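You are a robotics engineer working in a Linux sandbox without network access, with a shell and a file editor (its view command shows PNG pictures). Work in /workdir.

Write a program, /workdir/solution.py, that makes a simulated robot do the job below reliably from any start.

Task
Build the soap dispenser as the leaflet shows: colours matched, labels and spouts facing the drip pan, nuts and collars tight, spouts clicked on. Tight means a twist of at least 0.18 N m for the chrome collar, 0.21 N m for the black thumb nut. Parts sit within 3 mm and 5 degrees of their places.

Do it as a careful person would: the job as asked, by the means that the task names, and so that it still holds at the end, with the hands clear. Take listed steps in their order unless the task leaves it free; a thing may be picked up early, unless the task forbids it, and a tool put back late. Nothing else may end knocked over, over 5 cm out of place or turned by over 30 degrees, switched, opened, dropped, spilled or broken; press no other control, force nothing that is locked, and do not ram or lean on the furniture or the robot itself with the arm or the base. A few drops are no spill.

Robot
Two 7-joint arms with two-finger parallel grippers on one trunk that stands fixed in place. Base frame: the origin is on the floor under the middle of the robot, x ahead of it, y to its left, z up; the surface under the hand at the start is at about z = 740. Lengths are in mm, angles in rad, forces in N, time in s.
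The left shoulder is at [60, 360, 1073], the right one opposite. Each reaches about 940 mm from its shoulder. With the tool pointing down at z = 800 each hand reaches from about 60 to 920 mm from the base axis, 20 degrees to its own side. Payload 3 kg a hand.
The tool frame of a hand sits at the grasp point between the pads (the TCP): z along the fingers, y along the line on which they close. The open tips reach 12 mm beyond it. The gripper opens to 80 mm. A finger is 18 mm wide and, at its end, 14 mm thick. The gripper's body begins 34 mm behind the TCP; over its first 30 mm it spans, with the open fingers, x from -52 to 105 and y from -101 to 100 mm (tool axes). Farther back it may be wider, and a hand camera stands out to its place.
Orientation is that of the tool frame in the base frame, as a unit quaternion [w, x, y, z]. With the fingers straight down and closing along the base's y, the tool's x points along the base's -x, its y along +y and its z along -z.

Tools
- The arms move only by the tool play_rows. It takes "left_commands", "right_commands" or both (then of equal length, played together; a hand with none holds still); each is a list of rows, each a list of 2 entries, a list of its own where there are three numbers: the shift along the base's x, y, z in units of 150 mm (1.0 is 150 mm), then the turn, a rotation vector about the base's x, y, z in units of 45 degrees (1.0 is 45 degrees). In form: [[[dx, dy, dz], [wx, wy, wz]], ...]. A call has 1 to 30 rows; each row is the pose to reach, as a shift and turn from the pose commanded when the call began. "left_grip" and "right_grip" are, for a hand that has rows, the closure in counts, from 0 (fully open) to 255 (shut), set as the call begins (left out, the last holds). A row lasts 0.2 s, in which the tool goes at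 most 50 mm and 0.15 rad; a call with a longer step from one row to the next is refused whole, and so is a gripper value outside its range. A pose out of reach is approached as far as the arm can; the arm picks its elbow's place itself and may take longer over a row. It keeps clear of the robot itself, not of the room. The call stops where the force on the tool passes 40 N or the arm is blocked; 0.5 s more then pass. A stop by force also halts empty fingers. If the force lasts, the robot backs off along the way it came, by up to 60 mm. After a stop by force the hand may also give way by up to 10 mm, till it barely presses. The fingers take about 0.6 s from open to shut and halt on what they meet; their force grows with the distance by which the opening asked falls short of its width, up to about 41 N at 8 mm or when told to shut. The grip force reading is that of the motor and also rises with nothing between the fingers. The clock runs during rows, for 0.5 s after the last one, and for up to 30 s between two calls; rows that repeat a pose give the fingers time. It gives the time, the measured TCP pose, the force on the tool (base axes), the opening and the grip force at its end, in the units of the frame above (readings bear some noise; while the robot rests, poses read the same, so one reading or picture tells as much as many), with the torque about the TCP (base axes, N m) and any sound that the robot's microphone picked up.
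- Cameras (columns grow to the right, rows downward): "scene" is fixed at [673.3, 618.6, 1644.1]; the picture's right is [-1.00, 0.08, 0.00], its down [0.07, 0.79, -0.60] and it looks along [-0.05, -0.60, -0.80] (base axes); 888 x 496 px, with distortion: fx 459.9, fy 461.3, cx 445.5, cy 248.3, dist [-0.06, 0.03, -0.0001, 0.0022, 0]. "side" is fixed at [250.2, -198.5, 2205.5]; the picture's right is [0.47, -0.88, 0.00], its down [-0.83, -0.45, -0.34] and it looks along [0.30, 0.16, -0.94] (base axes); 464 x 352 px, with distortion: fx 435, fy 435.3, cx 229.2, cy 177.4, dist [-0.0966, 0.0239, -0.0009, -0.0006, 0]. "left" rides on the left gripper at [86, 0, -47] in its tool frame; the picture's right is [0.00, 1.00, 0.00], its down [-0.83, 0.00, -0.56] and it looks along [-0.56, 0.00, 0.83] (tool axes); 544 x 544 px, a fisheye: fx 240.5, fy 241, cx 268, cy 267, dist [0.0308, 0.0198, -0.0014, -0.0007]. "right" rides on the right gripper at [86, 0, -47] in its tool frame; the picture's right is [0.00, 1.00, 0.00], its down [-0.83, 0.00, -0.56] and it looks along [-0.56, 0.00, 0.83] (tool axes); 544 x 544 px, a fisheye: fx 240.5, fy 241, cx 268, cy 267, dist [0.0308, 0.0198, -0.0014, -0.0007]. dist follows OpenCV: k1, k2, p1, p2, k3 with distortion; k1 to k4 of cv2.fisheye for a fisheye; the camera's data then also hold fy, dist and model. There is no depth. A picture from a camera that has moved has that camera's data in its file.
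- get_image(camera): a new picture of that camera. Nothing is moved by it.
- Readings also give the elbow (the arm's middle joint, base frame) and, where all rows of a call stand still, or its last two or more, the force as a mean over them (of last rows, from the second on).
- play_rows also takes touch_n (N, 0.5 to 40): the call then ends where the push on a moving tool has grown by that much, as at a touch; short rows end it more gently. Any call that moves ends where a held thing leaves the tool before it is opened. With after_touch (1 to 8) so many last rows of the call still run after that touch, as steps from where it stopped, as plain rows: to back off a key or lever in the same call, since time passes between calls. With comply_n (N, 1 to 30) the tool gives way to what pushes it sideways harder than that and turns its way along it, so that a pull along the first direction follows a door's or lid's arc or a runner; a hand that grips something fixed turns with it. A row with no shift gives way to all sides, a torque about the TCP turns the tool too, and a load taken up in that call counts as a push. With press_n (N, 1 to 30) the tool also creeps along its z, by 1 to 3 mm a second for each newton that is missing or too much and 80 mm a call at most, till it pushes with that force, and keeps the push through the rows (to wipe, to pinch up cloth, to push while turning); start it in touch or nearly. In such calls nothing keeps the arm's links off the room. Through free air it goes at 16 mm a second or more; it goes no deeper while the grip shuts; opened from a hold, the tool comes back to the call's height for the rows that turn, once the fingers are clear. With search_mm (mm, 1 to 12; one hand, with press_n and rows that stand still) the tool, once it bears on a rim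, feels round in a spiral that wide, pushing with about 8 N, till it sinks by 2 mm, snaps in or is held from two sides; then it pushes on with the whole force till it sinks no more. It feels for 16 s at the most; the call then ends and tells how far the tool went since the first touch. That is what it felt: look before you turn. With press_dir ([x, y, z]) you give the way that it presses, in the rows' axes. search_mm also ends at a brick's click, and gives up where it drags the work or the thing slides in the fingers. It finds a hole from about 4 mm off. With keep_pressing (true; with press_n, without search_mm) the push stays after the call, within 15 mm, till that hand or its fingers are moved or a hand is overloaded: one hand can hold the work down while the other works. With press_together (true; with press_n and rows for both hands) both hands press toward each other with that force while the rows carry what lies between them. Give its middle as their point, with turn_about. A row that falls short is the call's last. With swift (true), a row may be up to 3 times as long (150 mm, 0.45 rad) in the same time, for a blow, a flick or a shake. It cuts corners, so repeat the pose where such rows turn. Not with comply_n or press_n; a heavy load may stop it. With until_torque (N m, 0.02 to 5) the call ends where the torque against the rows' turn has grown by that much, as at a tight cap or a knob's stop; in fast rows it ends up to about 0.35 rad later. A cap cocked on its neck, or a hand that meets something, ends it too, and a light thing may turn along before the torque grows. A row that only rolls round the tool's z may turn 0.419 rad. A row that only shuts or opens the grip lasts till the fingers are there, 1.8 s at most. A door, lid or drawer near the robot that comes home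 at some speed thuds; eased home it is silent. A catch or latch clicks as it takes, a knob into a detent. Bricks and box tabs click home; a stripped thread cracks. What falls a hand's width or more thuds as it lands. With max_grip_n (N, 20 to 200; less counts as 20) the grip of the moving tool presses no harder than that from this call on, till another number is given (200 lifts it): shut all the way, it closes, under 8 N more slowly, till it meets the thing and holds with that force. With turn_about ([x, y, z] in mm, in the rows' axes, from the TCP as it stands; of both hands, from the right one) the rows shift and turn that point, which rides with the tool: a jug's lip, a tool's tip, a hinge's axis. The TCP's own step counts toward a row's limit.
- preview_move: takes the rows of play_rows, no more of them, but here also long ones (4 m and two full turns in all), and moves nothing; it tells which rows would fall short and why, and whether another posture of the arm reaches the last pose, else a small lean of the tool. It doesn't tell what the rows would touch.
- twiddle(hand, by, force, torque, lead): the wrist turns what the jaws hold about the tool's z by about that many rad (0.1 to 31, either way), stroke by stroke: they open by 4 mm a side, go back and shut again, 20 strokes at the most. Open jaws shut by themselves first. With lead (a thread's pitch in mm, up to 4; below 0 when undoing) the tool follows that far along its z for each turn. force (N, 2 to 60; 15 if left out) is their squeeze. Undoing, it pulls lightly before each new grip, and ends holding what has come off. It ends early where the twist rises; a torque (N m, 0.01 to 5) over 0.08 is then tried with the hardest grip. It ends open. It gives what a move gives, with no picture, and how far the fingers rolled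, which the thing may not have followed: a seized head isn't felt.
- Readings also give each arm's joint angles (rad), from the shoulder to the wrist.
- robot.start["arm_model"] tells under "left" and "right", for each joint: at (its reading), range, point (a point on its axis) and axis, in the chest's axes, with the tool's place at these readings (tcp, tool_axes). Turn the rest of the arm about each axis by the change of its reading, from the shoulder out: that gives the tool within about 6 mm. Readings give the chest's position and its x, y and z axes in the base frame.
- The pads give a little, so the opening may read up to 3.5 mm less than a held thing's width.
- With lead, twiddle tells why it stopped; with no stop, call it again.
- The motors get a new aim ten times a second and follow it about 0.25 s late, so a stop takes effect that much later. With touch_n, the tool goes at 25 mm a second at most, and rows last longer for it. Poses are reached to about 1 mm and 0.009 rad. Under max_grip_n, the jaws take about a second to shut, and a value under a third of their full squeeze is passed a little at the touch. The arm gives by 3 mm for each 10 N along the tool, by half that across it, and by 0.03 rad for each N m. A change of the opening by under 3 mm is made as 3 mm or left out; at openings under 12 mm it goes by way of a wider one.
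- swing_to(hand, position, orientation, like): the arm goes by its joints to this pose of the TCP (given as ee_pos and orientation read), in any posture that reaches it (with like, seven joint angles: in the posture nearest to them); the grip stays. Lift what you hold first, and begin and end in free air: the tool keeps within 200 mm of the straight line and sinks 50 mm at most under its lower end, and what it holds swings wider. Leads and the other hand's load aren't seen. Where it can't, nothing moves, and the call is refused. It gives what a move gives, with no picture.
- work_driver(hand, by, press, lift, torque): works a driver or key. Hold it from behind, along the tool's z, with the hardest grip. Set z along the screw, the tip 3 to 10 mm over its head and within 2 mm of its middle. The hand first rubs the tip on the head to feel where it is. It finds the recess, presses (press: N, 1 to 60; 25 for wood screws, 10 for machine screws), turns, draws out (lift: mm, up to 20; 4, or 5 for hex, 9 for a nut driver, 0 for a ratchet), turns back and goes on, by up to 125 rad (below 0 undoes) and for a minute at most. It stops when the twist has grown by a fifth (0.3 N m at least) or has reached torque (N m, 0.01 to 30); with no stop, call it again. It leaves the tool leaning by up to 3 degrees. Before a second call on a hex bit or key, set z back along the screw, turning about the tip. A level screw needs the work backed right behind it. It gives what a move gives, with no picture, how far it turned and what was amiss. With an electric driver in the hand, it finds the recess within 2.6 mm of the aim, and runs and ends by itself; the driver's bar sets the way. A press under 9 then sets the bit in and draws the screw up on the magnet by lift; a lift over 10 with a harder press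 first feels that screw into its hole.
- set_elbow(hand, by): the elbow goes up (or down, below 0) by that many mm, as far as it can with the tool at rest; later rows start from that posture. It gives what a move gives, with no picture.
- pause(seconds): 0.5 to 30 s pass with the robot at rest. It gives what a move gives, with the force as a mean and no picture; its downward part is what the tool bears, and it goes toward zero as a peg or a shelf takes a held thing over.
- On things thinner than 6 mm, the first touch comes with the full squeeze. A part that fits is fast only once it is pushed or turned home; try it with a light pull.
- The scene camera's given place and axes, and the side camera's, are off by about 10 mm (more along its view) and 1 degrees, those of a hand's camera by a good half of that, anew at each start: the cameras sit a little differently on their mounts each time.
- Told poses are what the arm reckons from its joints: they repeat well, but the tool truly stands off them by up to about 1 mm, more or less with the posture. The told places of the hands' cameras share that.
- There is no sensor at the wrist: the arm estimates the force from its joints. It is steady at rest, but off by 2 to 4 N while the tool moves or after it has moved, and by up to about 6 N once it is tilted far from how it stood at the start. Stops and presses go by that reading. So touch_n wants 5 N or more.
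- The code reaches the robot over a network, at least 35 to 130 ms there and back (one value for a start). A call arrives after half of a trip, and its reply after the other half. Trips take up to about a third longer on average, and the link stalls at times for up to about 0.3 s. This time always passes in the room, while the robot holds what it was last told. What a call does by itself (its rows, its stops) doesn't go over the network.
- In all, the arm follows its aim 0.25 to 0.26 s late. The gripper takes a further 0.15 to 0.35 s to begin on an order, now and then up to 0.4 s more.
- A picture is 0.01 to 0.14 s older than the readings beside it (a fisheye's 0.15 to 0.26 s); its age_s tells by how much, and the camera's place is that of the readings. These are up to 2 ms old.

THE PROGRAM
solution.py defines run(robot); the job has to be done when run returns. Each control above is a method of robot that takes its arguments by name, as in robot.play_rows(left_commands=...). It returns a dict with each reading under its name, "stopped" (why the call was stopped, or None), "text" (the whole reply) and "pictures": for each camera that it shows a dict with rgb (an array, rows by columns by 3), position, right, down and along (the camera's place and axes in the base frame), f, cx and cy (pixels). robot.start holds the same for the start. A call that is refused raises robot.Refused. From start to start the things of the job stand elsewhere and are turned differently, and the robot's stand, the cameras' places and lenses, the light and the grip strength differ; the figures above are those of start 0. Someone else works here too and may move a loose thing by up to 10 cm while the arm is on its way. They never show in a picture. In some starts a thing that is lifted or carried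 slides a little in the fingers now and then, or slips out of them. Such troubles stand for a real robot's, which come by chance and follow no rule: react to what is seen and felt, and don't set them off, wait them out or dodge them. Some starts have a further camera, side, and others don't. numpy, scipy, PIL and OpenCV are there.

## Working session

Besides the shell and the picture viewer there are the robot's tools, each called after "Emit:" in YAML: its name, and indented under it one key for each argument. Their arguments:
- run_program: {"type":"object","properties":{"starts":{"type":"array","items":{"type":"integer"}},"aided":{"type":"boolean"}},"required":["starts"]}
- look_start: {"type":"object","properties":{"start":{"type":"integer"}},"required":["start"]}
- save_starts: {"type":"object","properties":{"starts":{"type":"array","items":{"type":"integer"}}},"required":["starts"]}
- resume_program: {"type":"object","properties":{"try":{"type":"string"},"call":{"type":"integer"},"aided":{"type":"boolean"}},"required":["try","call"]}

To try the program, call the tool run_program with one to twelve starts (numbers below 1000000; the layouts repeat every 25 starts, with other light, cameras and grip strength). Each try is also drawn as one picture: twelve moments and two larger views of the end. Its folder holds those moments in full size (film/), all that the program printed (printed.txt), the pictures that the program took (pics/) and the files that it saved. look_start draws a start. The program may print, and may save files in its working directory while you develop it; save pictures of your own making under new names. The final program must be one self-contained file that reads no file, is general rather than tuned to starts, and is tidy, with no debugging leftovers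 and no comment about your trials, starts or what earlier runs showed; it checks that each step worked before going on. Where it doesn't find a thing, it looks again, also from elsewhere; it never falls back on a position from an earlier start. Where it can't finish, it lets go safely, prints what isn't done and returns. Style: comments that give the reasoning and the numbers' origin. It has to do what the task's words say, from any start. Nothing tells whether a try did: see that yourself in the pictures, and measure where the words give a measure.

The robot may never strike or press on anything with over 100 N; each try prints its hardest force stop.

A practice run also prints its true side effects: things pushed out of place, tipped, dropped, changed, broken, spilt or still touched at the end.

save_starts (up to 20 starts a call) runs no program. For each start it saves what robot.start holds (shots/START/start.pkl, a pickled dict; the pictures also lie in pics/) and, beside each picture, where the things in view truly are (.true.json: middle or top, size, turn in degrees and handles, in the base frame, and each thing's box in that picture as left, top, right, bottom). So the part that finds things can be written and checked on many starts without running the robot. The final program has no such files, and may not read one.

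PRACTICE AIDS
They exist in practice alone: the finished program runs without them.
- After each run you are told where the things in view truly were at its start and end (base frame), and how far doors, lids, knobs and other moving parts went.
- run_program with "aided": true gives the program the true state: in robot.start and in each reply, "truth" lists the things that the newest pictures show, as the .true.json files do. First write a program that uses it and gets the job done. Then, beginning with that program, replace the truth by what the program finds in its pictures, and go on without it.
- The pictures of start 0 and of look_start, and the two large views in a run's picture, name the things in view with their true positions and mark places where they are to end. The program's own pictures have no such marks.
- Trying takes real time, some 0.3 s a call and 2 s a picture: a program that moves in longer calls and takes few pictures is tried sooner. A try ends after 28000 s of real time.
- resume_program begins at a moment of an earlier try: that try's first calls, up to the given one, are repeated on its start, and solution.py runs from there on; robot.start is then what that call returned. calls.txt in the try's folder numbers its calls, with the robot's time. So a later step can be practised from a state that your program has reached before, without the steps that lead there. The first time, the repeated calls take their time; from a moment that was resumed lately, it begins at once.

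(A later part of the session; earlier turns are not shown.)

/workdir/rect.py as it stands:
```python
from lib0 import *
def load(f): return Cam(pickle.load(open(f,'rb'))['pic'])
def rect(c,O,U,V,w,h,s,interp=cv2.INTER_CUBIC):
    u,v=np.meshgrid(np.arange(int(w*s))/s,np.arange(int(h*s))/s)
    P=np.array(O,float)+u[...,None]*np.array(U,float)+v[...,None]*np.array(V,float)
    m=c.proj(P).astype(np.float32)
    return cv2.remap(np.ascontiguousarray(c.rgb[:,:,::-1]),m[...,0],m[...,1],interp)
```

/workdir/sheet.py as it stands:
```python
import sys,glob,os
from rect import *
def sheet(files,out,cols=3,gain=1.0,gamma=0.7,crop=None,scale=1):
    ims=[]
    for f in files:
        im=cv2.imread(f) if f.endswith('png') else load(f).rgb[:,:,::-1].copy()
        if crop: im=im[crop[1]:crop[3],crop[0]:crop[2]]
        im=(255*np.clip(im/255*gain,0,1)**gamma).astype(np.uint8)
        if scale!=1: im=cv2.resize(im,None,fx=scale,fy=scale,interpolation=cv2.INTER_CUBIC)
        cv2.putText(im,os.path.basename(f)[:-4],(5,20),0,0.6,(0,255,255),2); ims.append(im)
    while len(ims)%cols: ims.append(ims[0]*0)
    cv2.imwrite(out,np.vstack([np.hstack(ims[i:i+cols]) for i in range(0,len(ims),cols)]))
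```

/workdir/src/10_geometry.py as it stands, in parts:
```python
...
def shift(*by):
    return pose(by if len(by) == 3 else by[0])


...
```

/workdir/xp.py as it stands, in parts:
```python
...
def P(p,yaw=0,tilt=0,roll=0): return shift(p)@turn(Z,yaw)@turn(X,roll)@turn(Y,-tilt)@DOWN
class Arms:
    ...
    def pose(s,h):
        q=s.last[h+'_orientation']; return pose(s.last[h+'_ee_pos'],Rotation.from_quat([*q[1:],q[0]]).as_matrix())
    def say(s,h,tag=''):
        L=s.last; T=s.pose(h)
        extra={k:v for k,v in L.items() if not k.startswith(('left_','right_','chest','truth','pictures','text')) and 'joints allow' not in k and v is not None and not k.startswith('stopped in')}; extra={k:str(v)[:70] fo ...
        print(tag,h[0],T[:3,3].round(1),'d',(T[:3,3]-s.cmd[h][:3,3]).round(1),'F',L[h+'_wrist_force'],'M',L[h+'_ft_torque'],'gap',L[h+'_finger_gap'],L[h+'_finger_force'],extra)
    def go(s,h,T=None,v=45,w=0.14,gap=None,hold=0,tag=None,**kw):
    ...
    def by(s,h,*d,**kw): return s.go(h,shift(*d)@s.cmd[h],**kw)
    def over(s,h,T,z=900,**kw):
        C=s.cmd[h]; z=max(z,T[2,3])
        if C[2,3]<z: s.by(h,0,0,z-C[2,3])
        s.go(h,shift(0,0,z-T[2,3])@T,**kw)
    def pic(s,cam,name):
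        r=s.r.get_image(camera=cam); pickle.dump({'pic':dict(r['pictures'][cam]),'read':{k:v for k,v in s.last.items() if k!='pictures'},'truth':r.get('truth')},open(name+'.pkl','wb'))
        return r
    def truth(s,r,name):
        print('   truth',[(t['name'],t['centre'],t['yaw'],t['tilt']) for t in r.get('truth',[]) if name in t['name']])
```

Emit:
run_program:
  starts: [0,7,12,20]
  aided: true

```text
start 0: the program ran to its end; ended at 22 s after 16 calls; force stops 0; side effects: sd bar is still touched; picture: runs/007_start0/film.png
truly, at the start (base frame, mm): white drip pan middle [623.0, -60.0, 755.0], turned -90.0 degrees; steel grid middle [674.0, -449.0, 758.0], turned -89.0 degrees; green flask middle [791.0, 227.0, 803.0], turned -113.0 degrees; green name tile middle [628.0, 285.0, 762.0], turned -90.0 degrees; white pump middle [858.0, -290.0, 812.0], turned -90.0 degrees; orange flask middle [853.0, 295.0, 803.0], turned -90.0 degrees; orange name tile middle [628.0, 145.0, 762.0], turned -90.0 degrees; white pump middle [858.0, -345.0, 812.0], turned -90.0 degrees; purple flask middle [785.0, 141.0, 803.0], turned 82.0 degrees; purple name tile middle [628.0, 215.0, 762.0], turned -90.0 degrees; white pump middle [858.0, -400.0, 812.0], turned -90.0 degrees; steel locking bar middle [871.0, -60.0, 762.0], turned -90.0 degrees; chrome collar middle [602.0, 357.0, 749.0], turned 118.0 degrees; green spout middle [576.0, -377.0, 749.0], turned -104.0 degrees; chrome collar middle [771.0, 309.0, 757.0], turned 61.0 degrees; orange spout middle [717.0, -270.0, 759.0], turned -57.0 degrees
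truly, at the end (base frame, mm): white drip pan middle [623.0, -60.0, 755.0], turned -90.0 degrees; steel grid middle [674.0, -449.0, 758.0], turned -89.0 degrees; green flask middle [791.0, 227.0, 803.0], turned -113.0 degrees; green name tile middle [628.0, 285.0, 762.0], turned -90.0 degrees; white pump middle [858.0, -290.0, 812.0], turned -90.0 degrees; orange flask middle [853.0, 295.0, 803.0], turned -90.0 degrees; orange name tile middle [628.0, 145.0, 762.0], turned -90.0 degrees; white pump middle [858.0, -345.0, 812.0], turned -90.0 degrees; purple flask middle [785.0, 141.0, 803.0], turned 82.0 degrees; purple name tile middle [628.0, 215.0, 762.0], turned -90.0 degrees; white pump middle [858.0, -400.0, 812.0], turned -90.0 degrees; steel locking bar middle [638.0, -60.0, 902.0], turned -90.0 degrees; chrome collar middle [602.0, 357.0, 749.0], turned 118.0 degrees; green spout middle [576.0, -377.0, 749.0], turned -104.0 degrees; chrome collar middle [771.0, 309.0, 757.0], turned 61.0 degrees; orange spout middle [717.0, -270.0, 759.0], turned -57.0 degrees
begin 1798184175.0783951
near r [861.9 -95.6 784.3] d [-0.4 -0.1  0. ] F [-2.1, 1.2, 0.5] M [-0.12, -0.14, -0.26] gap 57.9 0.1 {'t': '11.2'}
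in r [867.1 -95.4 770.8] d [-0.2  0.1 -0.4] F [-2.7, 0.6, 0.3] M [-0.1, -0.19, -0.19] gap 57.9 0.1 {'t': '13.5'}
   truth [('steel locking bar', [871.0, -60.0, 762.0], -90.0, 0)]
shut r [867.2 -95.5 771.5] d [-0.1 -0.   0.3] F [-1.5, 1.0, 0.7] M [-0.16, -0.1, -0.14] gap 44.5 41.2 {'t': '15.4'}
   truth [('steel locking bar', [871.0, -60.0, 763.0], -90.0, 0)]
lift r [856.5 -95.6 799.2] d [-0.  -0.1 -0. ] F [-1.0, 1.8, -1.0] M [-0.16, 0.01, -0.16] gap 44.5 40.6 {'t': '17.5'}
   truth [('steel locking bar', [860.0, -60.0, 790.0], -90.0, 0)]
carried r [634.  -95.4 911. ] d [ 0.5  0.1 -0.2] F [-3.7, 1.7, -0.4] M [-0.33, -0.1, -0.25] gap 44.5 41.6 {'t': '21.7'}
   truth [('steel locking bar', [638.0, -60.0, 902.0], -90.0, 0)]
wall 41.66604018211365 1798184216.7444365

start 7: the program ran to its end; ended at 20 s after 16 calls; force stops 0; side effects: sd bar is still touched; picture: runs/007_start7/film.png
truly, at the start (base frame, mm): white drip pan middle [623.0, -10.0, 755.0], turned -90.0 degrees; steel grid middle [594.0, -354.0, 758.0], turned 86.0 degrees; green flask middle [768.0, 214.0, 803.0], turned 51.0 degrees; green name tile middle [628.0, 335.0, 762.0], turned -90.0 degrees; white pump middle [858.0, -240.0, 812.0], turned -90.0 degrees; orange flask middle [732.0, 440.0, 764.0], turned 36.0 degrees; orange name tile middle [628.0, 195.0, 762.0], turned -90.0 degrees; white pump middle [858.0, -295.0, 812.0], turned -90.0 degrees; purple flask middle [889.0, 188.0, 803.0], turned -163.0 degrees; purple name tile middle [628.0, 265.0, 762.0], turned -90.0 degrees; white pump middle [858.0, -350.0, 812.0], turned -90.0 degrees; steel locking bar middle [871.0, -10.0, 762.0], turned -90.0 degrees; chrome collar middle [779.0, 344.0, 757.0],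 turned -95.0 degrees; green spout middle [606.0, -221.0, 759.0], turned 75.0 degrees; chrome collar middle [774.0, 414.0, 749.0], turned -98.0 degrees; orange spout middle [776.0, -218.0, 759.0], turned -92.0 degrees
truly, at the end (base frame, mm): white drip pan middle [623.0, -10.0, 755.0], turned -90.0 degrees; steel grid middle [594.0, -354.0, 758.0], turned 86.0 degrees; green flask middle [768.0, 214.0, 803.0], turned 51.0 degrees; green name tile middle [628.0, 335.0, 762.0], turned -90.0 degrees; white pump middle [858.0, -240.0, 812.0], turned -90.0 degrees; orange flask middle [732.0, 440.0, 764.0], turned 36.0 degrees; orange name tile middle [628.0, 195.0, 762.0], turned -90.0 degrees; white pump middle [858.0, -295.0, 812.0], turned -90.0 degrees; purple flask middle [889.0, 188.0, 803.0], turned -163.0 degrees; purple name tile middle [628.0, 265.0, 762.0], turned -90.0 degrees; white pump middle [858.0, -350.0, 812.0], turned -90.0 degrees; steel locking bar middle [616.0, -10.0, 893.0], turned -90.0 degrees; chrome collar middle [779.0, 344.0, 757.0], turned -95.0 degrees; green spout middle [606.0, -221.0, 759.0], turned 75.0 degrees; chrome collar middle [774.0, 414.0, 749.0], turned -98.0 degrees; orange spout middle [776.0, -218.0, 759.0], turned -92.0 degrees
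begin 1798184176.486859
near r [858.9 -45.7 782.5] d [ 0.  -0.2 -0. ] F [0.4, 0.4, -0.6] M [-0.07, 0.13, 0.06] gap 58.1 0.0 {'t': '10.8'}
in r [865.7 -45.5 769.9] d [-0.2 -0.  -0.5] F [-0.1, 1.6, 0.5] M [-0.22, 0.0, -0.02] gap 58.1 0.1 {'t': '12.9'}
   truth [('steel locking bar', [871.0, -10.0, 762.0], -90.0, 0)]
shut r [865.7 -45.7 770. ] d [-0.2 -0.2 -0.4] F [-0.5, 1.6, 0.5] M [-0.18, -0.03, -0.05] gap 44.8 23.0 {'t': '14.1'}
   truth [('steel locking bar', [871.0, -10.0, 762.0], -90.0, 0)]
lift r [850.8 -45.6 796.5] d [-0.1 -0.1  0.1] F [2.6, -1.0, -2.4] M [0.06, 0.13, 0.12] gap 44.8 22.9 {'t': '16.1'}
   truth [('steel locking bar', [856.0, -10.0, 789.0], -90.0, 0)]
carried r [610.8 -45.7 900.3] d [-0.1 -0.2  0. ] F [3.0, 1.3, -4.4] M [-0.12, 0.12, 0.1] gap 44.8 23.0 {'t': '20.2'}
   truth [('steel locking bar', [616.0, -10.0, 893.0], -90.0, 0)]
wall 42.388747453689575 1798184218.8756075

start 12: the program ran to its end; ended at 21 s after 16 calls; force stops 0; side effects: sd bar is still touched; picture: runs/007_start12/film.png
truly, at the start (base frame, mm): white drip pan middle [602.0, -149.0, 755.0], turned -93.0 degrees; steel grid middle [855.0, -511.0, 756.0], turned 175.0 degrees; green flask middle [853.0, 170.0, 803.0], turned -90.0 degrees; green name tile middle [628.0, 235.0, 762.0], turned -90.0 degrees; white pump middle [858.0, -340.0, 812.0], turned -90.0 degrees; orange flask middle [853.0, 245.0, 803.0], turned -90.0 degrees; orange name tile middle [628.0, 95.0, 762.0], turned -90.0 degrees; white pump middle [858.0, -395.0, 812.0], turned -90.0 degrees; purple flask middle [944.0, 180.0, 799.0], turned 59.0 degrees; purple name tile middle [628.0, 165.0, 762.0], turned -90.0 degrees; white pump middle [858.0, -450.0, 812.0],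 turned -90.0 degrees; steel locking bar middle [871.0, -110.0, 762.0], turned -90.0 degrees; chrome collar middle [762.0, 204.0, 757.0], turned 62.0 degrees; green spout middle [718.0, -494.0, 759.0], turned -19.0 degrees; chrome collar middle [702.0, 253.0, 757.0], turned -89.0 degrees; orange spout middle [651.0, -328.0, 759.0], turned -115.0 degrees
truly, at the end (base frame, mm): white drip pan middle [602.0, -149.0, 755.0], turned -93.0 degrees; steel grid middle [855.0, -511.0, 756.0], turned 175.0 degrees; green flask middle [853.0, 170.0, 803.0], turned -90.0 degrees; green name tile middle [628.0, 235.0, 762.0], turned -90.0 degrees; white pump middle [858.0, -340.0, 812.0], turned -90.0 degrees; orange flask middle [853.0, 245.0, 803.0], turned -90.0 degrees; orange name tile middle [628.0, 95.0, 762.0], turned -90.0 degrees; white pump middle [858.0, -395.0, 812.0], turned -90.0 degrees; purple flask middle [944.0, 180.0, 799.0], turned 59.0 degrees; purple name tile middle [628.0, 165.0, 762.0], turned -90.0 degrees; white pump middle [858.0, -450.0, 812.0], turned -90.0 degrees; steel locking bar middle [653.0, -110.0, 907.0], turned -90.0 degrees; chrome collar middle [762.0, 204.0, 757.0], turned 62.0 degrees; green spout middle [718.0, -494.0, 759.0], turned -19.0 degrees; chrome collar middle [702.0, 253.0, 757.0], turned -89.0 degrees; orange spout middle [651.0, -328.0, 759.0], turned -115.0 degrees
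begin 1798184176.4029448
near r [ 864.4 -145.6  785. ] d [-0.3 -0.1 -0.1] F [0.4, 1.9, 2.4] M [-0.13, 0.12, -0.06] gap 57.9 0.0 {'t': '11.2'}
in r [ 868.1 -144.8  771. ] d [-0.2  0.7 -0.6] F [0.6, 0.7, 4.0] M [-0.06, 0.11, -0.03] gap 57.9 0.0 {'t': '13.2'}
   truth [('steel locking bar', [871.0, -110.0, 762.0], -90.0, 0)]
shut r [ 867.8 -145.8  772.3] d [-0.5 -0.3  0.7] F [0.1, 0.6, 1.3] M [-0.04, 0.05, -0.05] gap 44.5 42.4 {'t': '14.9'}
   truth [('steel locking bar', [871.0, -110.0, 763.0], -90.0, 0)]
lift r [ 860.2 -146.1  800.8] d [-0.3 -0.6  0.2] F [1.4, 0.9, -2.1] M [-0.1, 0.07, -0.08] gap 44.5 41.6 {'t': '16.9'}
   truth [('steel locking bar', [863.0, -110.0, 791.0], -90.0, 0)]
carried r [ 649.2 -145.4  916.3] d [-0.3  0.1 -0.2] F [1.8, 1.1, 0.1] M [-0.1, 0.12, 0.03] gap 44.5 42.0 {'t': '21.0'}
   truth [('steel locking bar', [653.0, -110.0, 907.0], -90.0, 0)]
wall 42.72135782241821 1798184219.1243038

start 20: the program ran to its end; ended at 21 s after 16 calls; force stops 1, the hardest at 44 N; side effects: none; picture: runs/007_start20/film.png
truly, at the start (base frame, mm): white drip pan middle [623.0, 40.0, 755.0], turned -90.0 degrees; steel grid middle [628.0, -220.0, 758.0], turned -90.0 degrees; green flask middle [853.0, 320.0, 803.0], turned -90.0 degrees; green name tile middle [628.0, 385.0, 762.0], turned -90.0 degrees; white pump middle [858.0, -190.0, 812.0], turned -90.0 degrees; orange flask middle [880.0, 387.0, 803.0], turned 110.0 degrees; orange name tile middle [628.0, 245.0, 762.0], turned -90.0 degrees; white pump middle [858.0, -245.0, 812.0], turned -90.0 degrees; purple flask middle [853.0, 245.0, 803.0], turned -90.0 degrees; purple name tile middle [628.0, 315.0, 762.0], turned -90.0 degrees; white pump middle [858.0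, -300.0, 812.0], turned -90.0 degrees; steel locking bar middle [871.0, 40.0, 762.0], turned -90.0 degrees; chrome collar middle [778.0, 302.0, 757.0], turned -16.0 degrees; green spout middle [676.0, -371.0, 751.0], turned 168.0 degrees; chrome collar middle [708.0, 406.0, 757.0], turned -30.0 degrees; orange spout middle [752.0, -169.0, 759.0], turned 70.0 degrees
truly, at the end (base frame, mm): white drip pan middle [623.0, 40.0, 755.0], turned -90.0 degrees; steel grid middle [628.0, -220.0, 758.0], turned -90.0 degrees; green flask middle [853.0, 320.0, 803.0], turned -90.0 degrees; green name tile middle [628.0, 385.0, 762.0], turned -90.0 degrees; white pump middle [858.0, -190.0, 812.0], turned -90.0 degrees; orange flask middle [880.0, 387.0, 803.0], turned 109.0 degrees; orange name tile middle [628.0, 245.0, 762.0], turned -90.0 degrees; white pump middle [858.0, -245.0, 812.0], turned -90.0 degrees; purple flask middle [854.0, 245.0, 803.0], turned -89.0 degrees; purple name tile middle [628.0, 315.0, 762.0], turned -90.0 degrees; white pump middle [858.0, -300.0, 812.0], turned -90.0 degrees; steel locking bar middle [871.0, 40.0, 762.0], turned -90.0 degrees; chrome collar middle [778.0, 302.0, 757.0], turned -16.0 degrees; green spout middle [676.0, -371.0, 751.0], turned 168.0 degrees; chrome collar middle [708.0, 406.0, 757.0], turned -30.0 degrees; orange spout middle [752.0, -169.0, 759.0], turned 70.0 degrees
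begin 1798184176.6132388
near l [869.  158.8 823.6] d [ 3.9  2.3 38.4] F [-0.8, -1.0, 1.9] M [0.26, -0.07, 0.08] gap 68.0 0.2 {'stopped': 'stopped in row 5 (left hand): the force on the tool passed its limit a', 't': '12.1', 'stops so far': '1, the hardest at 44 N'}
in l [869.1 156.3 824.1] d [ 0.6 -0.2 52.5] F [0.5, -0.4, 0.9] M [0.19, 0.11, 0.14] gap 68.0 0.1 {'stopped': 'stopped in row 4 (left hand): the force on the tool changed by as much', 't': '13.5', 'stops so far': '1, the hardest at 44 N'}
   truth [('steel locking bar', [871.0, 40.0, 762.0], -90.0, 0)]
shut l [868.2 157.4 825.1] d [-0.9  1.1  1. ] F [1.2, -1.4, 2.0] M [0.42, 0.21, 0.1] gap 0.0 22.9 {'t': '15.1', 'stops so far': '1, the hardest at 44 N'}
   truth [('steel locking bar', [871.0, 40.0, 762.0], -90.0, 0)]
lift l [861.  155.6 852.8] d [-0.3  1.1 -0.2] F [0.8, 0.3, 0.4] M [0.09, 0.11, 0.02] gap 0.0 23.2 {'t': '16.9', 'stops so far': '1, the hardest at 44 N'}
   truth [('steel locking bar', [871.0, 40.0, 762.0], -90.0, 0)]
carried l [649.9 148.4 968.3] d [-0.3  1.3 -0.4] F [1.0, 0.4, 0.8] M [0.08, 0.15, 0.09] gap 0.0 23.1 {'t': '20.9', 'stops so far': '1, the hardest at 44 N'}
   truth [('steel locking bar', [871.0, 40.0, 762.0], -90.0, 0)]
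wall 41.821019649505615 1798184218.4342594
```

```bash
cd /workdir; ls runs
```

```text
003_start0
004_start0
005_start0
006_start0
007_start0
007_start12
007_start20
007_start7
```

```bash
cd /workdir; cat e3.py | head -40; cat > e6.py <<'E'
def run(robot):
    A=Arms(robot); R,L='right','left'; t0=time.time(); y0=-59.4
    A.go(L,P((500,400,1000)))
    # pan
    T=P((623-22,y0,765),90); A.over(R,T,850,gap=18); A.go(R,T,v=30); A.go(R,gap=0,tag='pan'); A.by(R,0,0,40); A.by(R,90,0,0); A.by(R,0,0,-22); A.by(R,0,0,-8,v=3,touch_n=6); A.go(R,gap=12); A.by(R,0,0,150)
    # bar
    A.go(R,P((700,y0-36,950),179,0))
    T=shift(871.6,y0-36,760)@P((0,0,0),180,-21)@shift(0,0,-12)
    A.go(R,T@shift(0,0,-130),gap=58); A.go(R,T@shift(0,0,-10),v=40); A.go(R,T,v=5); A.go(R,gap=0,tag='bar')
    A.go(R,T@shift(0,0,-150),v=30); Q=shift(608-871,0,-12)@T; A.go(R,shift(0,0,140)@Q); A.go(R,shift(0,0,8)@Q,v=40); A.by(R,0,0,-14,v=3,touch_n=6,tag='down'); A.go(R,gap=58); A.by(R,0,0,120); A.truth(A.pic(R,'bar_staged'),'bar')
    A.go(R,P((520,-300,950),90))
    def flask(h,p,yaw,til,q,qyaw,name):
        T=P(p,yaw,til); A.over(h,T,920,gap=45); A.go(h,T,v=30); A.go(h,gap=0,tag='shut')
        A.by(h,0,0,125,v=40)
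        Q=P(q,qyaw,til); A.over(h,Q,980); A.go(h,shift(0,0,24)@Q,v=40,hold=1); A.go(h,shift(0,0,3)@Q,v=10,hold=1)
        A.by(h,0,0,-8,v=3,touch_n=6,tag='down'); A.go(h,gap=45); A.by(h,0,0,60)
    flask(L,(791,227.8,854),-23.5,20,(783,12.6,866),0,'green')
    flask(L,(853,295.8,854),0,20,(783,-59.4,866),0,'orange')
    flask(L,(785,141.8,852),0,0,(656,-60,852),-171.3,'purple')
    A.over(L,P((560,300,980)),980)
    flask(R,(656,-60,852),0,0,(783,-131.6,864),0,'purple'); A.truth(A.pic(R,'flasks'),'flask')
    T=P((608,y0-36,748+12.6),90); A.over(R,T,930,gap=56); A.go(R,shift(0,0,8)@T); A.go(R,T,v=3,touch_n=6,tag='at bar'); A.go(R,gap=0,tag='shut'); A.truth(A.pic(R,'bar_grip'),'bar')
    A.by(R,0,0,135,v=30,hold=2,tag='lift'); A.truth(A.pic(R,'bar_held'),'bar'); A.by(R,175,0,0,v=30); A.by(R,0,0,-8,hold=2,tag='over'); A.truth(A.pic(R,'bar_over'),'bar')
    A.by(R,0,0,-30,v=2,touch_n=6,tag='down'); A.truth(A.pic(R,'bar_down'),'bar')
    print('wall',time.time()-t0)
E
cat src/10_geometry.py xp.py e6.py > solution.py
```

```text
def run(robot):
    A=Arms(robot); R,L='right','left'
    for h,p in ((R,(640,-480,860)),(L,(640,420,860))):
        A.over(h,P(p,0,10),950); A.go(h,P(p,0,-15))
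        for g in (80,55,30,8,0):
            A.go(h,gap=g,hold=2,tag=f'gap{g}'); A.pic(h,f'fing_{g}_{h[0]}')
        A.by(h,0,0,100,gap=80)
    # pan by its front wall
    A.over(R,P((601,-59.5,765),90),gap=18); A.go(R,P((601,-59.5,765),90),v=20,tag='at pan'); A.go(R,gap=0,tag='shut')
    A.by(R,0,0,40,v=15,tag='lift'); A.truth(A.pic(R,'pan_held'),'pan')
    A.go(R,P((691,-59.7,795),90),hold=2,tag='over'); A.truth(A.pic(R,'pan_over'),'pan')
    A.by(R,0,0,-26,v=2,touch_n=6,tag='down'); A.go(R,gap=18,tag='open'); A.by(R,0,0,60); A.truth(A.pic(R,'pan_set'),'pan')
    # grid by its tab
    A.over(R,P((673.9,-448.5,769),90.8),gap=20); A.go(R,P((673.9,-448.5,769),90.8),v=20,tag='at grid'); A.go(R,gap=0,tag='shut')
    A.by(R,0,0,40,v=15,tag='lift'); A.truth(A.pic(R,'grid_held'),'grid')
    A.go(R,P((640,-300,830),90));A.go(R,P((640,-60,830),90)); A.go(R,P((713,-59.7,802),90),hold=2,tag='over'); A.truth(A.pic(R,'grid_over'),'grid')
    A.by(R,0,0,-30,v=2,touch_n=6,tag='down'); A.go(R,gap=18,tag='open'); A.by(R,0,0,60); A.truth(A.pic(R,'grid_set'),'')
    A.over(R,P((520,-300,950)),950)
    # tiles by their faces
    for y,ty,til in ((285.8,12.6,0),(145.8,-59.4,-15),(215.8,-131.4,-35)):
        A.over(L,P((627.8,y,782),-90,-til),860,gap=20); A.go(L,P((627.8,y,782),-90,-til),v=20,tag='at tile'); A.go(L,gap=0,tag='shut')
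        A.by(L,0,0,50,v=15,tag='lift'); A.truth(A.pic(L,f'tile_held{y:.0f}'),'tile')
        A.go(L,P((630,ty,880),-90,-til)); A.go(L,P((748,ty,880),-90,-til)); A.go(L,P((748,ty,808),-90,-til),hold=2,tag='over'); A.truth(A.pic(L,f'tile_over{y:.0f}'),'tile')
        A.by(L,0,0,-22,v=2,touch_n=6,tag='down'); A.go(L,gap=12,tag='open'); A.by(L,0,0,90); A.truth(A.pic(L,f'tile_set{y:.0f}'),'tile'); A.go(L,P((630,ty,880),-90,-til))
```

Emit:
run_program:
  starts: [0]
  aided: true

```text
start 0: the program ran to its end; ended at 128 s after 83 calls; force stops 0; side effects: sd bar is still touched; picture: runs/008_start0/film.png
truly, at the start (base frame, mm): white drip pan middle [623.0, -60.0, 755.0], turned -90.0 degrees; steel grid middle [674.0, -449.0, 758.0], turned -89.0 degrees; green flask middle [791.0, 227.0, 803.0], turned -113.0 degrees; green name tile middle [628.0, 285.0, 762.0], turned -90.0 degrees; white pump middle [858.0, -290.0, 812.0], turned -90.0 degrees; orange flask middle [853.0, 295.0, 803.0], turned -90.0 degrees; orange name tile middle [628.0, 145.0, 762.0], turned -90.0 degrees; white pump middle [858.0, -345.0, 812.0], turned -90.0 degrees; purple flask middle [785.0, 141.0, 803.0], turned 82.0 degrees; purple name tile middle [628.0, 215.0, 762.0], turned -90.0 degrees; white pump middle [858.0, -400.0, 812.0], turned -90.0 degrees; steel locking bar middle [871.0, -60.0, 762.0], turned -90.0 degrees; chrome collar middle [602.0, 357.0, 749.0], turned 118.0 degrees; green spout middle [576.0, -377.0, 749.0], turned -104.0 degrees; chrome collar middle [771.0, 309.0, 757.0], turned 61.0 degrees; orange spout middle [717.0, -270.0, 759.0], turned -57.0 degrees
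truly, at the end (base frame, mm): white drip pan middle [713.0, -121.0, 771.0], turned -90.0 degrees; steel grid middle [674.0, -449.0, 758.0], turned -89.0 degrees; green flask middle [783.0, 12.0, 815.0], turned -90.0 degrees; green name tile middle [628.0, 285.0, 762.0], turned -90.0 degrees; white pump middle [858.0, -290.0, 812.0], turned -90.0 degrees; orange flask middle [783.0, -60.0, 815.0], turned -90.0 degrees; orange name tile middle [628.0, 145.0, 762.0], turned -90.0 degrees; white pump middle [858.0, -345.0, 812.0], turned -90.0 degrees; purple flask middle [783.0, -132.0, 815.0], turned -89.0 degrees; purple name tile middle [628.0, 215.0, 762.0], turned -90.0 degrees; white pump middle [858.0, -400.0, 812.0], turned -90.0 degrees; steel locking bar middle [783.0, -60.0, 853.0], turned -90.0 degrees; chrome collar middle [602.0, 357.0, 749.0], turned 118.0 degrees; green spout middle [576.0, -377.0, 749.0], turned -104.0 degrees; chrome collar middle [771.0, 309.0, 757.0], turned 61.0 degrees; orange spout middle [717.0, -270.0, 759.0], turned -57.0 degrees
 hand): the force on the tool changed by as muc', 't': '29.6'}
   truth [('steel locking bar', [609.0, -60.0, 750.0], -90.0, 0)]
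shut l [791.2 227.5 854. ] d [ 0.2 -0.3  0. ] F [-0.9, 2.0, -0.7] M [0.01, -0.12, -0.08] gap 23.0 40.9 {'t': '41.5'}
down l [782.7  12.6 865.9] d [-0.3  0.   4.9] F [0.9, 1.8, 0.8] M [0.08, 0.04, -0.01] gap 23.0 41.1 {'stopped': 'stopped in row 3 (left hand): the force on the tool changed by as much', 't': '49.6'}
shut l [853.5 296.  854.1] d [0.5 0.2 0.1] F [-0.4, 0.6, 1.3] M [0.11, -0.03, -0.08] gap 23.0 40.9 {'t': '57.8'}
down l [783.5 -59.1 866.1] d [0.5 0.3 5.1] F [-1.0, 1.7, 1.2] M [0.01, -0.17, -0.02] gap 23.0 40.8 {'stopped': 'stopped in row 3 (left hand): the force on the tool changed by as much', 't': '66.3'}
shut l [784.7 141.8 852.1] d [-0.3  0.   0.1] F [-1.5, 1.6, -0.9] M [0.03, -0.3, 0.0] gap 23.4 40.9 {'t': '74.6'}
down l [656.3 -60.1 852. ] d [ 0.3 -0.1  5. ] F [0.0, 1.7, -0.1] M [0.12, 0.0, 0.05] gap 23.4 40.8 {'stopped': 'stopped in row 3 (left hand): the force on the tool changed by as much', 't': '86.0'}
shut r [655.9 -59.4 852.4] d [-0.1  0.6  0.4] F [-1.8, 1.9, 0.0] M [-0.18, -0.19, -0.01] gap 23.4 41.1 {'t': '100.2'}
down r [ 783.1 -131.1  864.4] d [0.1 0.5 5.4] F [0.3, -0.1, 1.5] M [-0.01, 0.13, 0.08] gap 23.4 40.5 {'stopped': 'stopped in row 3 (right hand): the force on the tool changed by as muc', 't': '108.0'}
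   truth [('green flask', [783.0, 12.0, 815.0], -90.0, 0), ('orange flask', [783.0, -60.0, 815.0], -90.0, 0), ('purple flask', [783.0, -132.0, 815.0], -89.0, 0)]
at bar r [607.3 -95.3 760.3] d [-0.7  0.1 -0.3] F [0.0, 0.7, 1.5] M [0.01, -0.01, 0.04] gap 55.4 0.1 {'t': '116.7'}
shut r [607.5 -95.8 760.3] d [-0.5 -0.4 -0.3] F [0.7, 0.9, 2.5] M [-0.22, 0.07, 0.03] gap 41.3 41.2 {'t': '118.5'}
   truth [('steel locking bar', [608.0, -60.0, 751.0], -90.0, 0)]
lift r [607.6 -95.6 895.3] d [-0.4 -0.2 -0.3] F [-0.4, 1.7, -0.8] M [-0.26, 0.02, 0.0] gap 41.3 40.6 {'t': '120.6'}
   truth [('steel locking bar', [608.0, -60.0, 886.0], -90.0, 0)]
over r [782.3 -95.2 887.4] d [-0.7  0.2 -0.2] F [-1.1, 0.1, -0.3] M [0.0, -0.06, 0.0] gap 41.3 40.1 {'t': '123.7'}
   truth [('steel locking bar', [783.0, -60.0, 878.0], -90.0, 0)]
down r [782.5 -95.4 862.8] d [-0.5  0.   5.2] F [0.3, -0.3, 2.4] M [-0.06, 0.12, 0.08] gap 41.3 40.9 {'stopped': 'stopped in row 15 (right hand): the force on the tool changed by as mu', 't': '127.4'}
   truth [('steel locking bar', [783.0, -60.0, 853.0], -90.0, 0)]
wall 225.31434869766235
```

```bash
cd /workdir; head -8 runs/008_start0/printed.txt; head -24 runs/008_start0/calls.txt | cut -c1-220; ls runs/008_start0/film
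```

```text
pan r [600.7 -59.6 764.6] d [-0.3 -0.2 -0.4] F [-0.1, -0.3, 2.9] M [0.11, -0.08, 0.07] gap 1.9 41.2 {'t': '7.4'}
 r [691.2 -59.7 781.3] d [ 0.2 -0.3  6.3] F [-1.0, -0.2, 2.3] M [0.0, -0.23, -0.07] gap 1.9 40.8 {'stopped': 'stopped in row 3 (right hand): the force on the tool changed by as muc', 't': '11.3'}
bar r [866.7 -95.1 771.1] d [-0.6  0.3 -0.1] F [-5.1, 0.2, 2.5] M [0.28, -0.06, 0.14] gap 44.5 41.2 {'t': '23.1'}
down r [604.4 -95.8 762.4] d [ 0.1 -0.4  9.2] F [-1.2, -0.2, 0.6] M [-0.04, 0.06, 0.0] gap 44.5 41.3 {'stopped': 'stopped in row 4 (right hand): the force on the tool changed by as muc', 't': '29.6'}
   truth [('steel locking bar', [609.0, -60.0, 750.0], -90.0, 0)]
shut l [791.2 227.5 854. ] d [ 0.2 -0.3  0. ] F [-0.9, 2.0, -0.7] M [0.01, -0.12, -0.08] gap 23.0 40.9 {'t': '41.5'}
down l [782.7  12.6 865.9] d [-0.3  0.   4.9] F [0.9, 1.8, 0.8] M [0.08, 0.04, -0.01] gap 23.0 41.1 {'stopped': 'stopped in row 3 (left hand): the force on the tool changed by as much', 't': '49.6'}
shut l [853.5 296.  854.1] d [0.5 0.2 0.1] F [-0.4, 0.6, 1.3] M [0.11, -0.03, -0.08] gap 23.0 40.9 {'t': '57.8'}
1 2.0 s play_rows
2 5.0 s play_rows
3 6.2 s play_rows
4 7.4 s play_rows
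5 8.2 s play_rows
6 9.2 s play_rows
7 10.0 s play_rows
8 11.3 s play_rows
9 12.5 s play_rows
10 13.9 s play_rows
11 17.0 s play_rows
12 18.7 s play_rows
13 20.2 s play_rows
14 21.4 s play_rows
15 23.1 s play_rows
16 25.1 s play_rows
17 26.8 s play_rows
18 28.2 s play_rows
19 29.6 s play_rows
20 30.8 s play_rows
21 32.0 s play_rows
22 32.1 s get_image
23 35.1 s play_rows
24 38.1 s play_rows
00_0s.png
01_11s.png
02_23s.png
03_35s.png
04_47s.png
05_60s.png
06_71s.png
07_82s.png
08_94s.png
09_107s.png
10_121s.png
11_128s.png
```

View /workdir/runs/008_start0/film.png

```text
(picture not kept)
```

```bash
cd /workdir; python -c "
from sheet import *
import glob
sheet(sorted(glob.glob('runs/008_start0/film/*'))[:4],'v/a.png',2,crop=(280,80,560,330),scale=2.6)"
```

```text
(no output)
```

View /workdir/v/a.png

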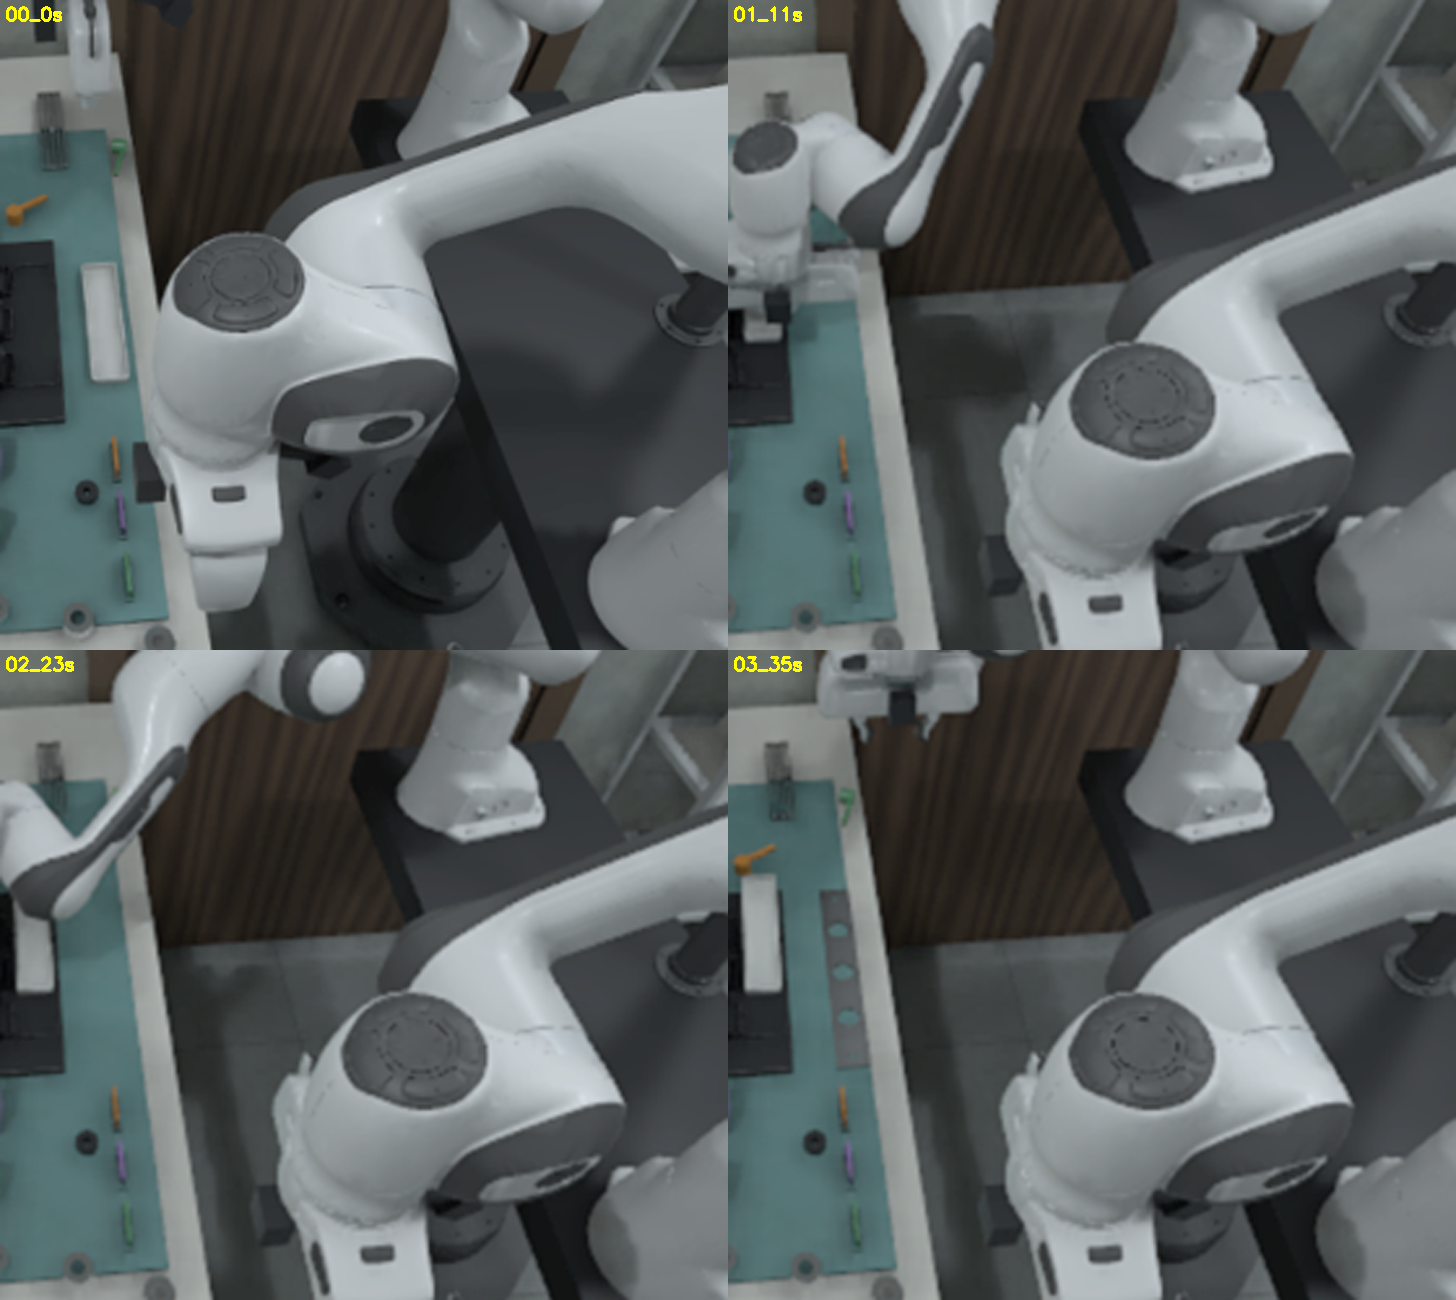

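```bash
cd /workdir; cat > e7.py <<'E'
def run(robot):
    A=Arms(robot); R,L='right','left'; t0=time.time(); y0=-59.4
    def tw(h,**k):
        A.last=robot.twiddle(hand=h,**k); A.say(h,'twiddle'); print(A.last['text'][:0], [l for l in A.last['text'].split('\n') if not l.startswith(('left_','right_','chest','truth'))][:6]); A.cmd[h]=A.pose(h)
    A.go(R,gap=56); A.by(R,0,0,90); A.go(R,P((600,-330,980)))
    # nut
    T=P((664,186.5,763),0); A.over(L,T,860,gap=40); A.go(L,shift(0,0,30)@T); A.pic(L,'nut_pre'); A.go(L,T,v=15); A.go(L,gap=0,tag='nut'); A.by(L,0,0,140); A.pic(L,'nut_held')
    Q=P((783,y0+130,890),0); A.over(L,Q,903); A.go(L,Q); A.pic(L,'nut_over'); A.pic('scene','nut_over_s')
    A.by(L,0,0,-20,v=2,touch_n=6,tag='down'); A.pic(L,'nut_down')
    tw(L,by=6,force=15,lead=1.5); A.pic(L,'nut_tw1')
    tw(L,by=31,force=15,torque=0.3,lead=1.5); A.pic(L,'nut_tw2')
    print('wall',time.time()-t0)
E
cat src/10_geometry.py xp.py e7.py > solution.py
```

```text
(no output)
```

Emit:
resume_program:
  try: "008_start0"
  call: 83
  aided: true

```text
start 0: the program ran to its end; ended at 227 s after 20 calls; force stops 0; side effects: none; picture: runs/009_start0/film.png
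truly, at the start (base frame, mm): white drip pan middle [623.0, -60.0, 755.0], turned -90.0 degrees; steel grid middle [674.0, -449.0, 758.0], turned -89.0 degrees; green flask middle [791.0, 227.0, 803.0], turned -113.0 degrees; green name tile middle [628.0, 285.0, 762.0], turned -90.0 degrees; white pump middle [858.0, -290.0, 812.0], turned -90.0 degrees; orange flask middle [853.0, 295.0, 803.0], turned -90.0 degrees; orange name tile middle [628.0, 145.0, 762.0], turned -90.0 degrees; white pump middle [858.0, -345.0, 812.0], turned -90.0 degrees; purple flask middle [785.0, 141.0, 803.0], turned 82.0 degrees; purple name tile middle [628.0, 215.0, 762.0], turned -90.0 degrees; white pump middle [858.0, -400.0, 812.0], turned -90.0 degrees; steel locking bar middle [871.0, -60.0, 762.0], turned -90.0 degrees; chrome collar middle [602.0, 357.0, 749.0], turned 118.0 degrees; green spout middle [576.0, -377.0, 749.0], turned -104.0 degrees; chrome collar middle [771.0, 309.0, 757.0], turned 61.0 degrees; orange spout middle [717.0, -270.0, 759.0], turned -57.0 degrees
truly, at the end (base frame, mm): white drip pan middle [713.0, -121.0, 771.0], turned -90.0 degrees; steel grid middle [674.0, -449.0, 758.0], turned -89.0 degrees; green flask middle [783.0, 13.0, 815.0], turned -90.0 degrees; green name tile middle [628.0, 285.0, 762.0], turned -90.0 degrees; white pump middle [858.0, -290.0, 812.0], turned -90.0 degrees; orange flask middle [783.0, -60.0, 815.0], turned -90.0 degrees; orange name tile middle [628.0, 145.0, 762.0], turned -90.0 degrees; white pump middle [858.0, -345.0, 812.0], turned -90.0 degrees; purple flask middle [783.0, -132.0, 815.0], turned -89.0 degrees; purple name tile middle [628.0, 215.0, 762.0], turned -90.0 degrees; white pump middle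 [858.0, -400.0, 812.0], turned -90.0 degrees; steel locking bar middle [783.0, -60.0, 853.0], turned -90.0 degrees; chrome collar middle [602.0, 357.0, 749.0], turned 118.0 degrees; green spout middle [576.0, -377.0, 749.0], turned -104.0 degrees; chrome collar middle [771.0, 309.0, 757.0], turned 61.0 degrees; orange spout middle [717.0, -270.0, 759.0], turned -57.0 degrees
nut l [663.8 186.4 762.9] d [-0.2 -0.1 -0.1] F [-0.6, 0.9, 0.7] M [0.1, -0.2, 0.2] gap 26.6 40.5 {'t': '137.4'}
down l [783.2  70.4 877.4] d [ 0.2 -0.2  7.4] F [-1.7, 1.9, 0.6] M [0.01, -0.28, 0.02] gap 26.6 41.3 {'stopped': 'stopped in row 8 (left hand): the force on the tool changed by as much', 't': '143.4'}
twiddle l [783.1  69.6 875.8] d [-0.1 -0.8 -1.6] F [-0.6, 1.8, -0.4] M [-0.05, -0.19, 0.0] gap 41.9 0.1 {'t': '163.0', 'fingers rolled': '6.004', 'strokes': '3'}
 ['t: 163.0', 'fingers rolled: 6.004', 'strokes: 3']
twiddle l [782.8  70.5 871.9] d [-0.3  0.9 -3.9] F [-0.7, 1.4, -1.0] M [-0.03, -0.13, 0.09] gap 41.9 0.1 {'t': '226.8', 'fingers rolled': '16.755', 'strokes': '6'}
 ['t: 226.8', 'fingers rolled: 16.755', 'strokes: 6']
wall 233.2174150943756
```

```bash
cd /workdir; python -c "
from sheet import *
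import glob,pickle
print(pickle.load(open('runs/009_start0/nut_tw2.pkl','rb'))['read']['text'][:1500])
sheet(['runs/009_start0/nut_%s.pkl'%k for k in ('pre','held','over','down','tw1','tw2')],'v/a.png',3,crop=(140,220,400,430),scale=2.1,gamma=.5)"; tail -5 runs/009_start0/calls.txt
```

```text
t: 226.8
left_ee_pos: [782.8, 70.5, 871.9]
left_orientation: [0.005, 0.925, -0.379, 0.006]
left_wrist_force: [-0.7, 1.4, -1.0]
left_mean force: [-0.7, 1.39, -1.03]
left_ft_torque: [-0.03, -0.13, 0.09]
left_finger_gap: 41.9
left_finger_force: 0.1
left_joint angles: [0.058, 1.07, 0.569, 1.04, -0.529, 1.152, -3.335]
left_elbow: [367.1, 298.1, 1163.9]
right_ee_pos: [600.2, -329.5, 979.8]
right_orientation: [-0.001, 0.001, 1.0, 0.002]
right_wrist_force: [0.7, 0.3, 0.6]
right_mean force: [0.65, 0.33, 0.53]
right_ft_torque: [-0.09, 0.01, -0.02]
right_finger_gap: 56.3
right_finger_force: 0.0
right_joint angles: [-0.093, 0.094, 0.15, 2.204, -0.014, 0.846, 0.068]
right_elbow: [171.0, -358.0, 1380.0]
chest position: [-0.1, -0.2, 1072.9]
chest axes: [[1.0, 0.0, 0.0], [0.0, 1.0, 0.0], [0.0, 0.0, 1.0]]
fingers rolled: 16.755
strokes: 6
99 143.5 s get_image
100 163.0 s twiddle
101 163.1 s get_image
102 226.8 s twiddle
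103 226.9 s get_image
```

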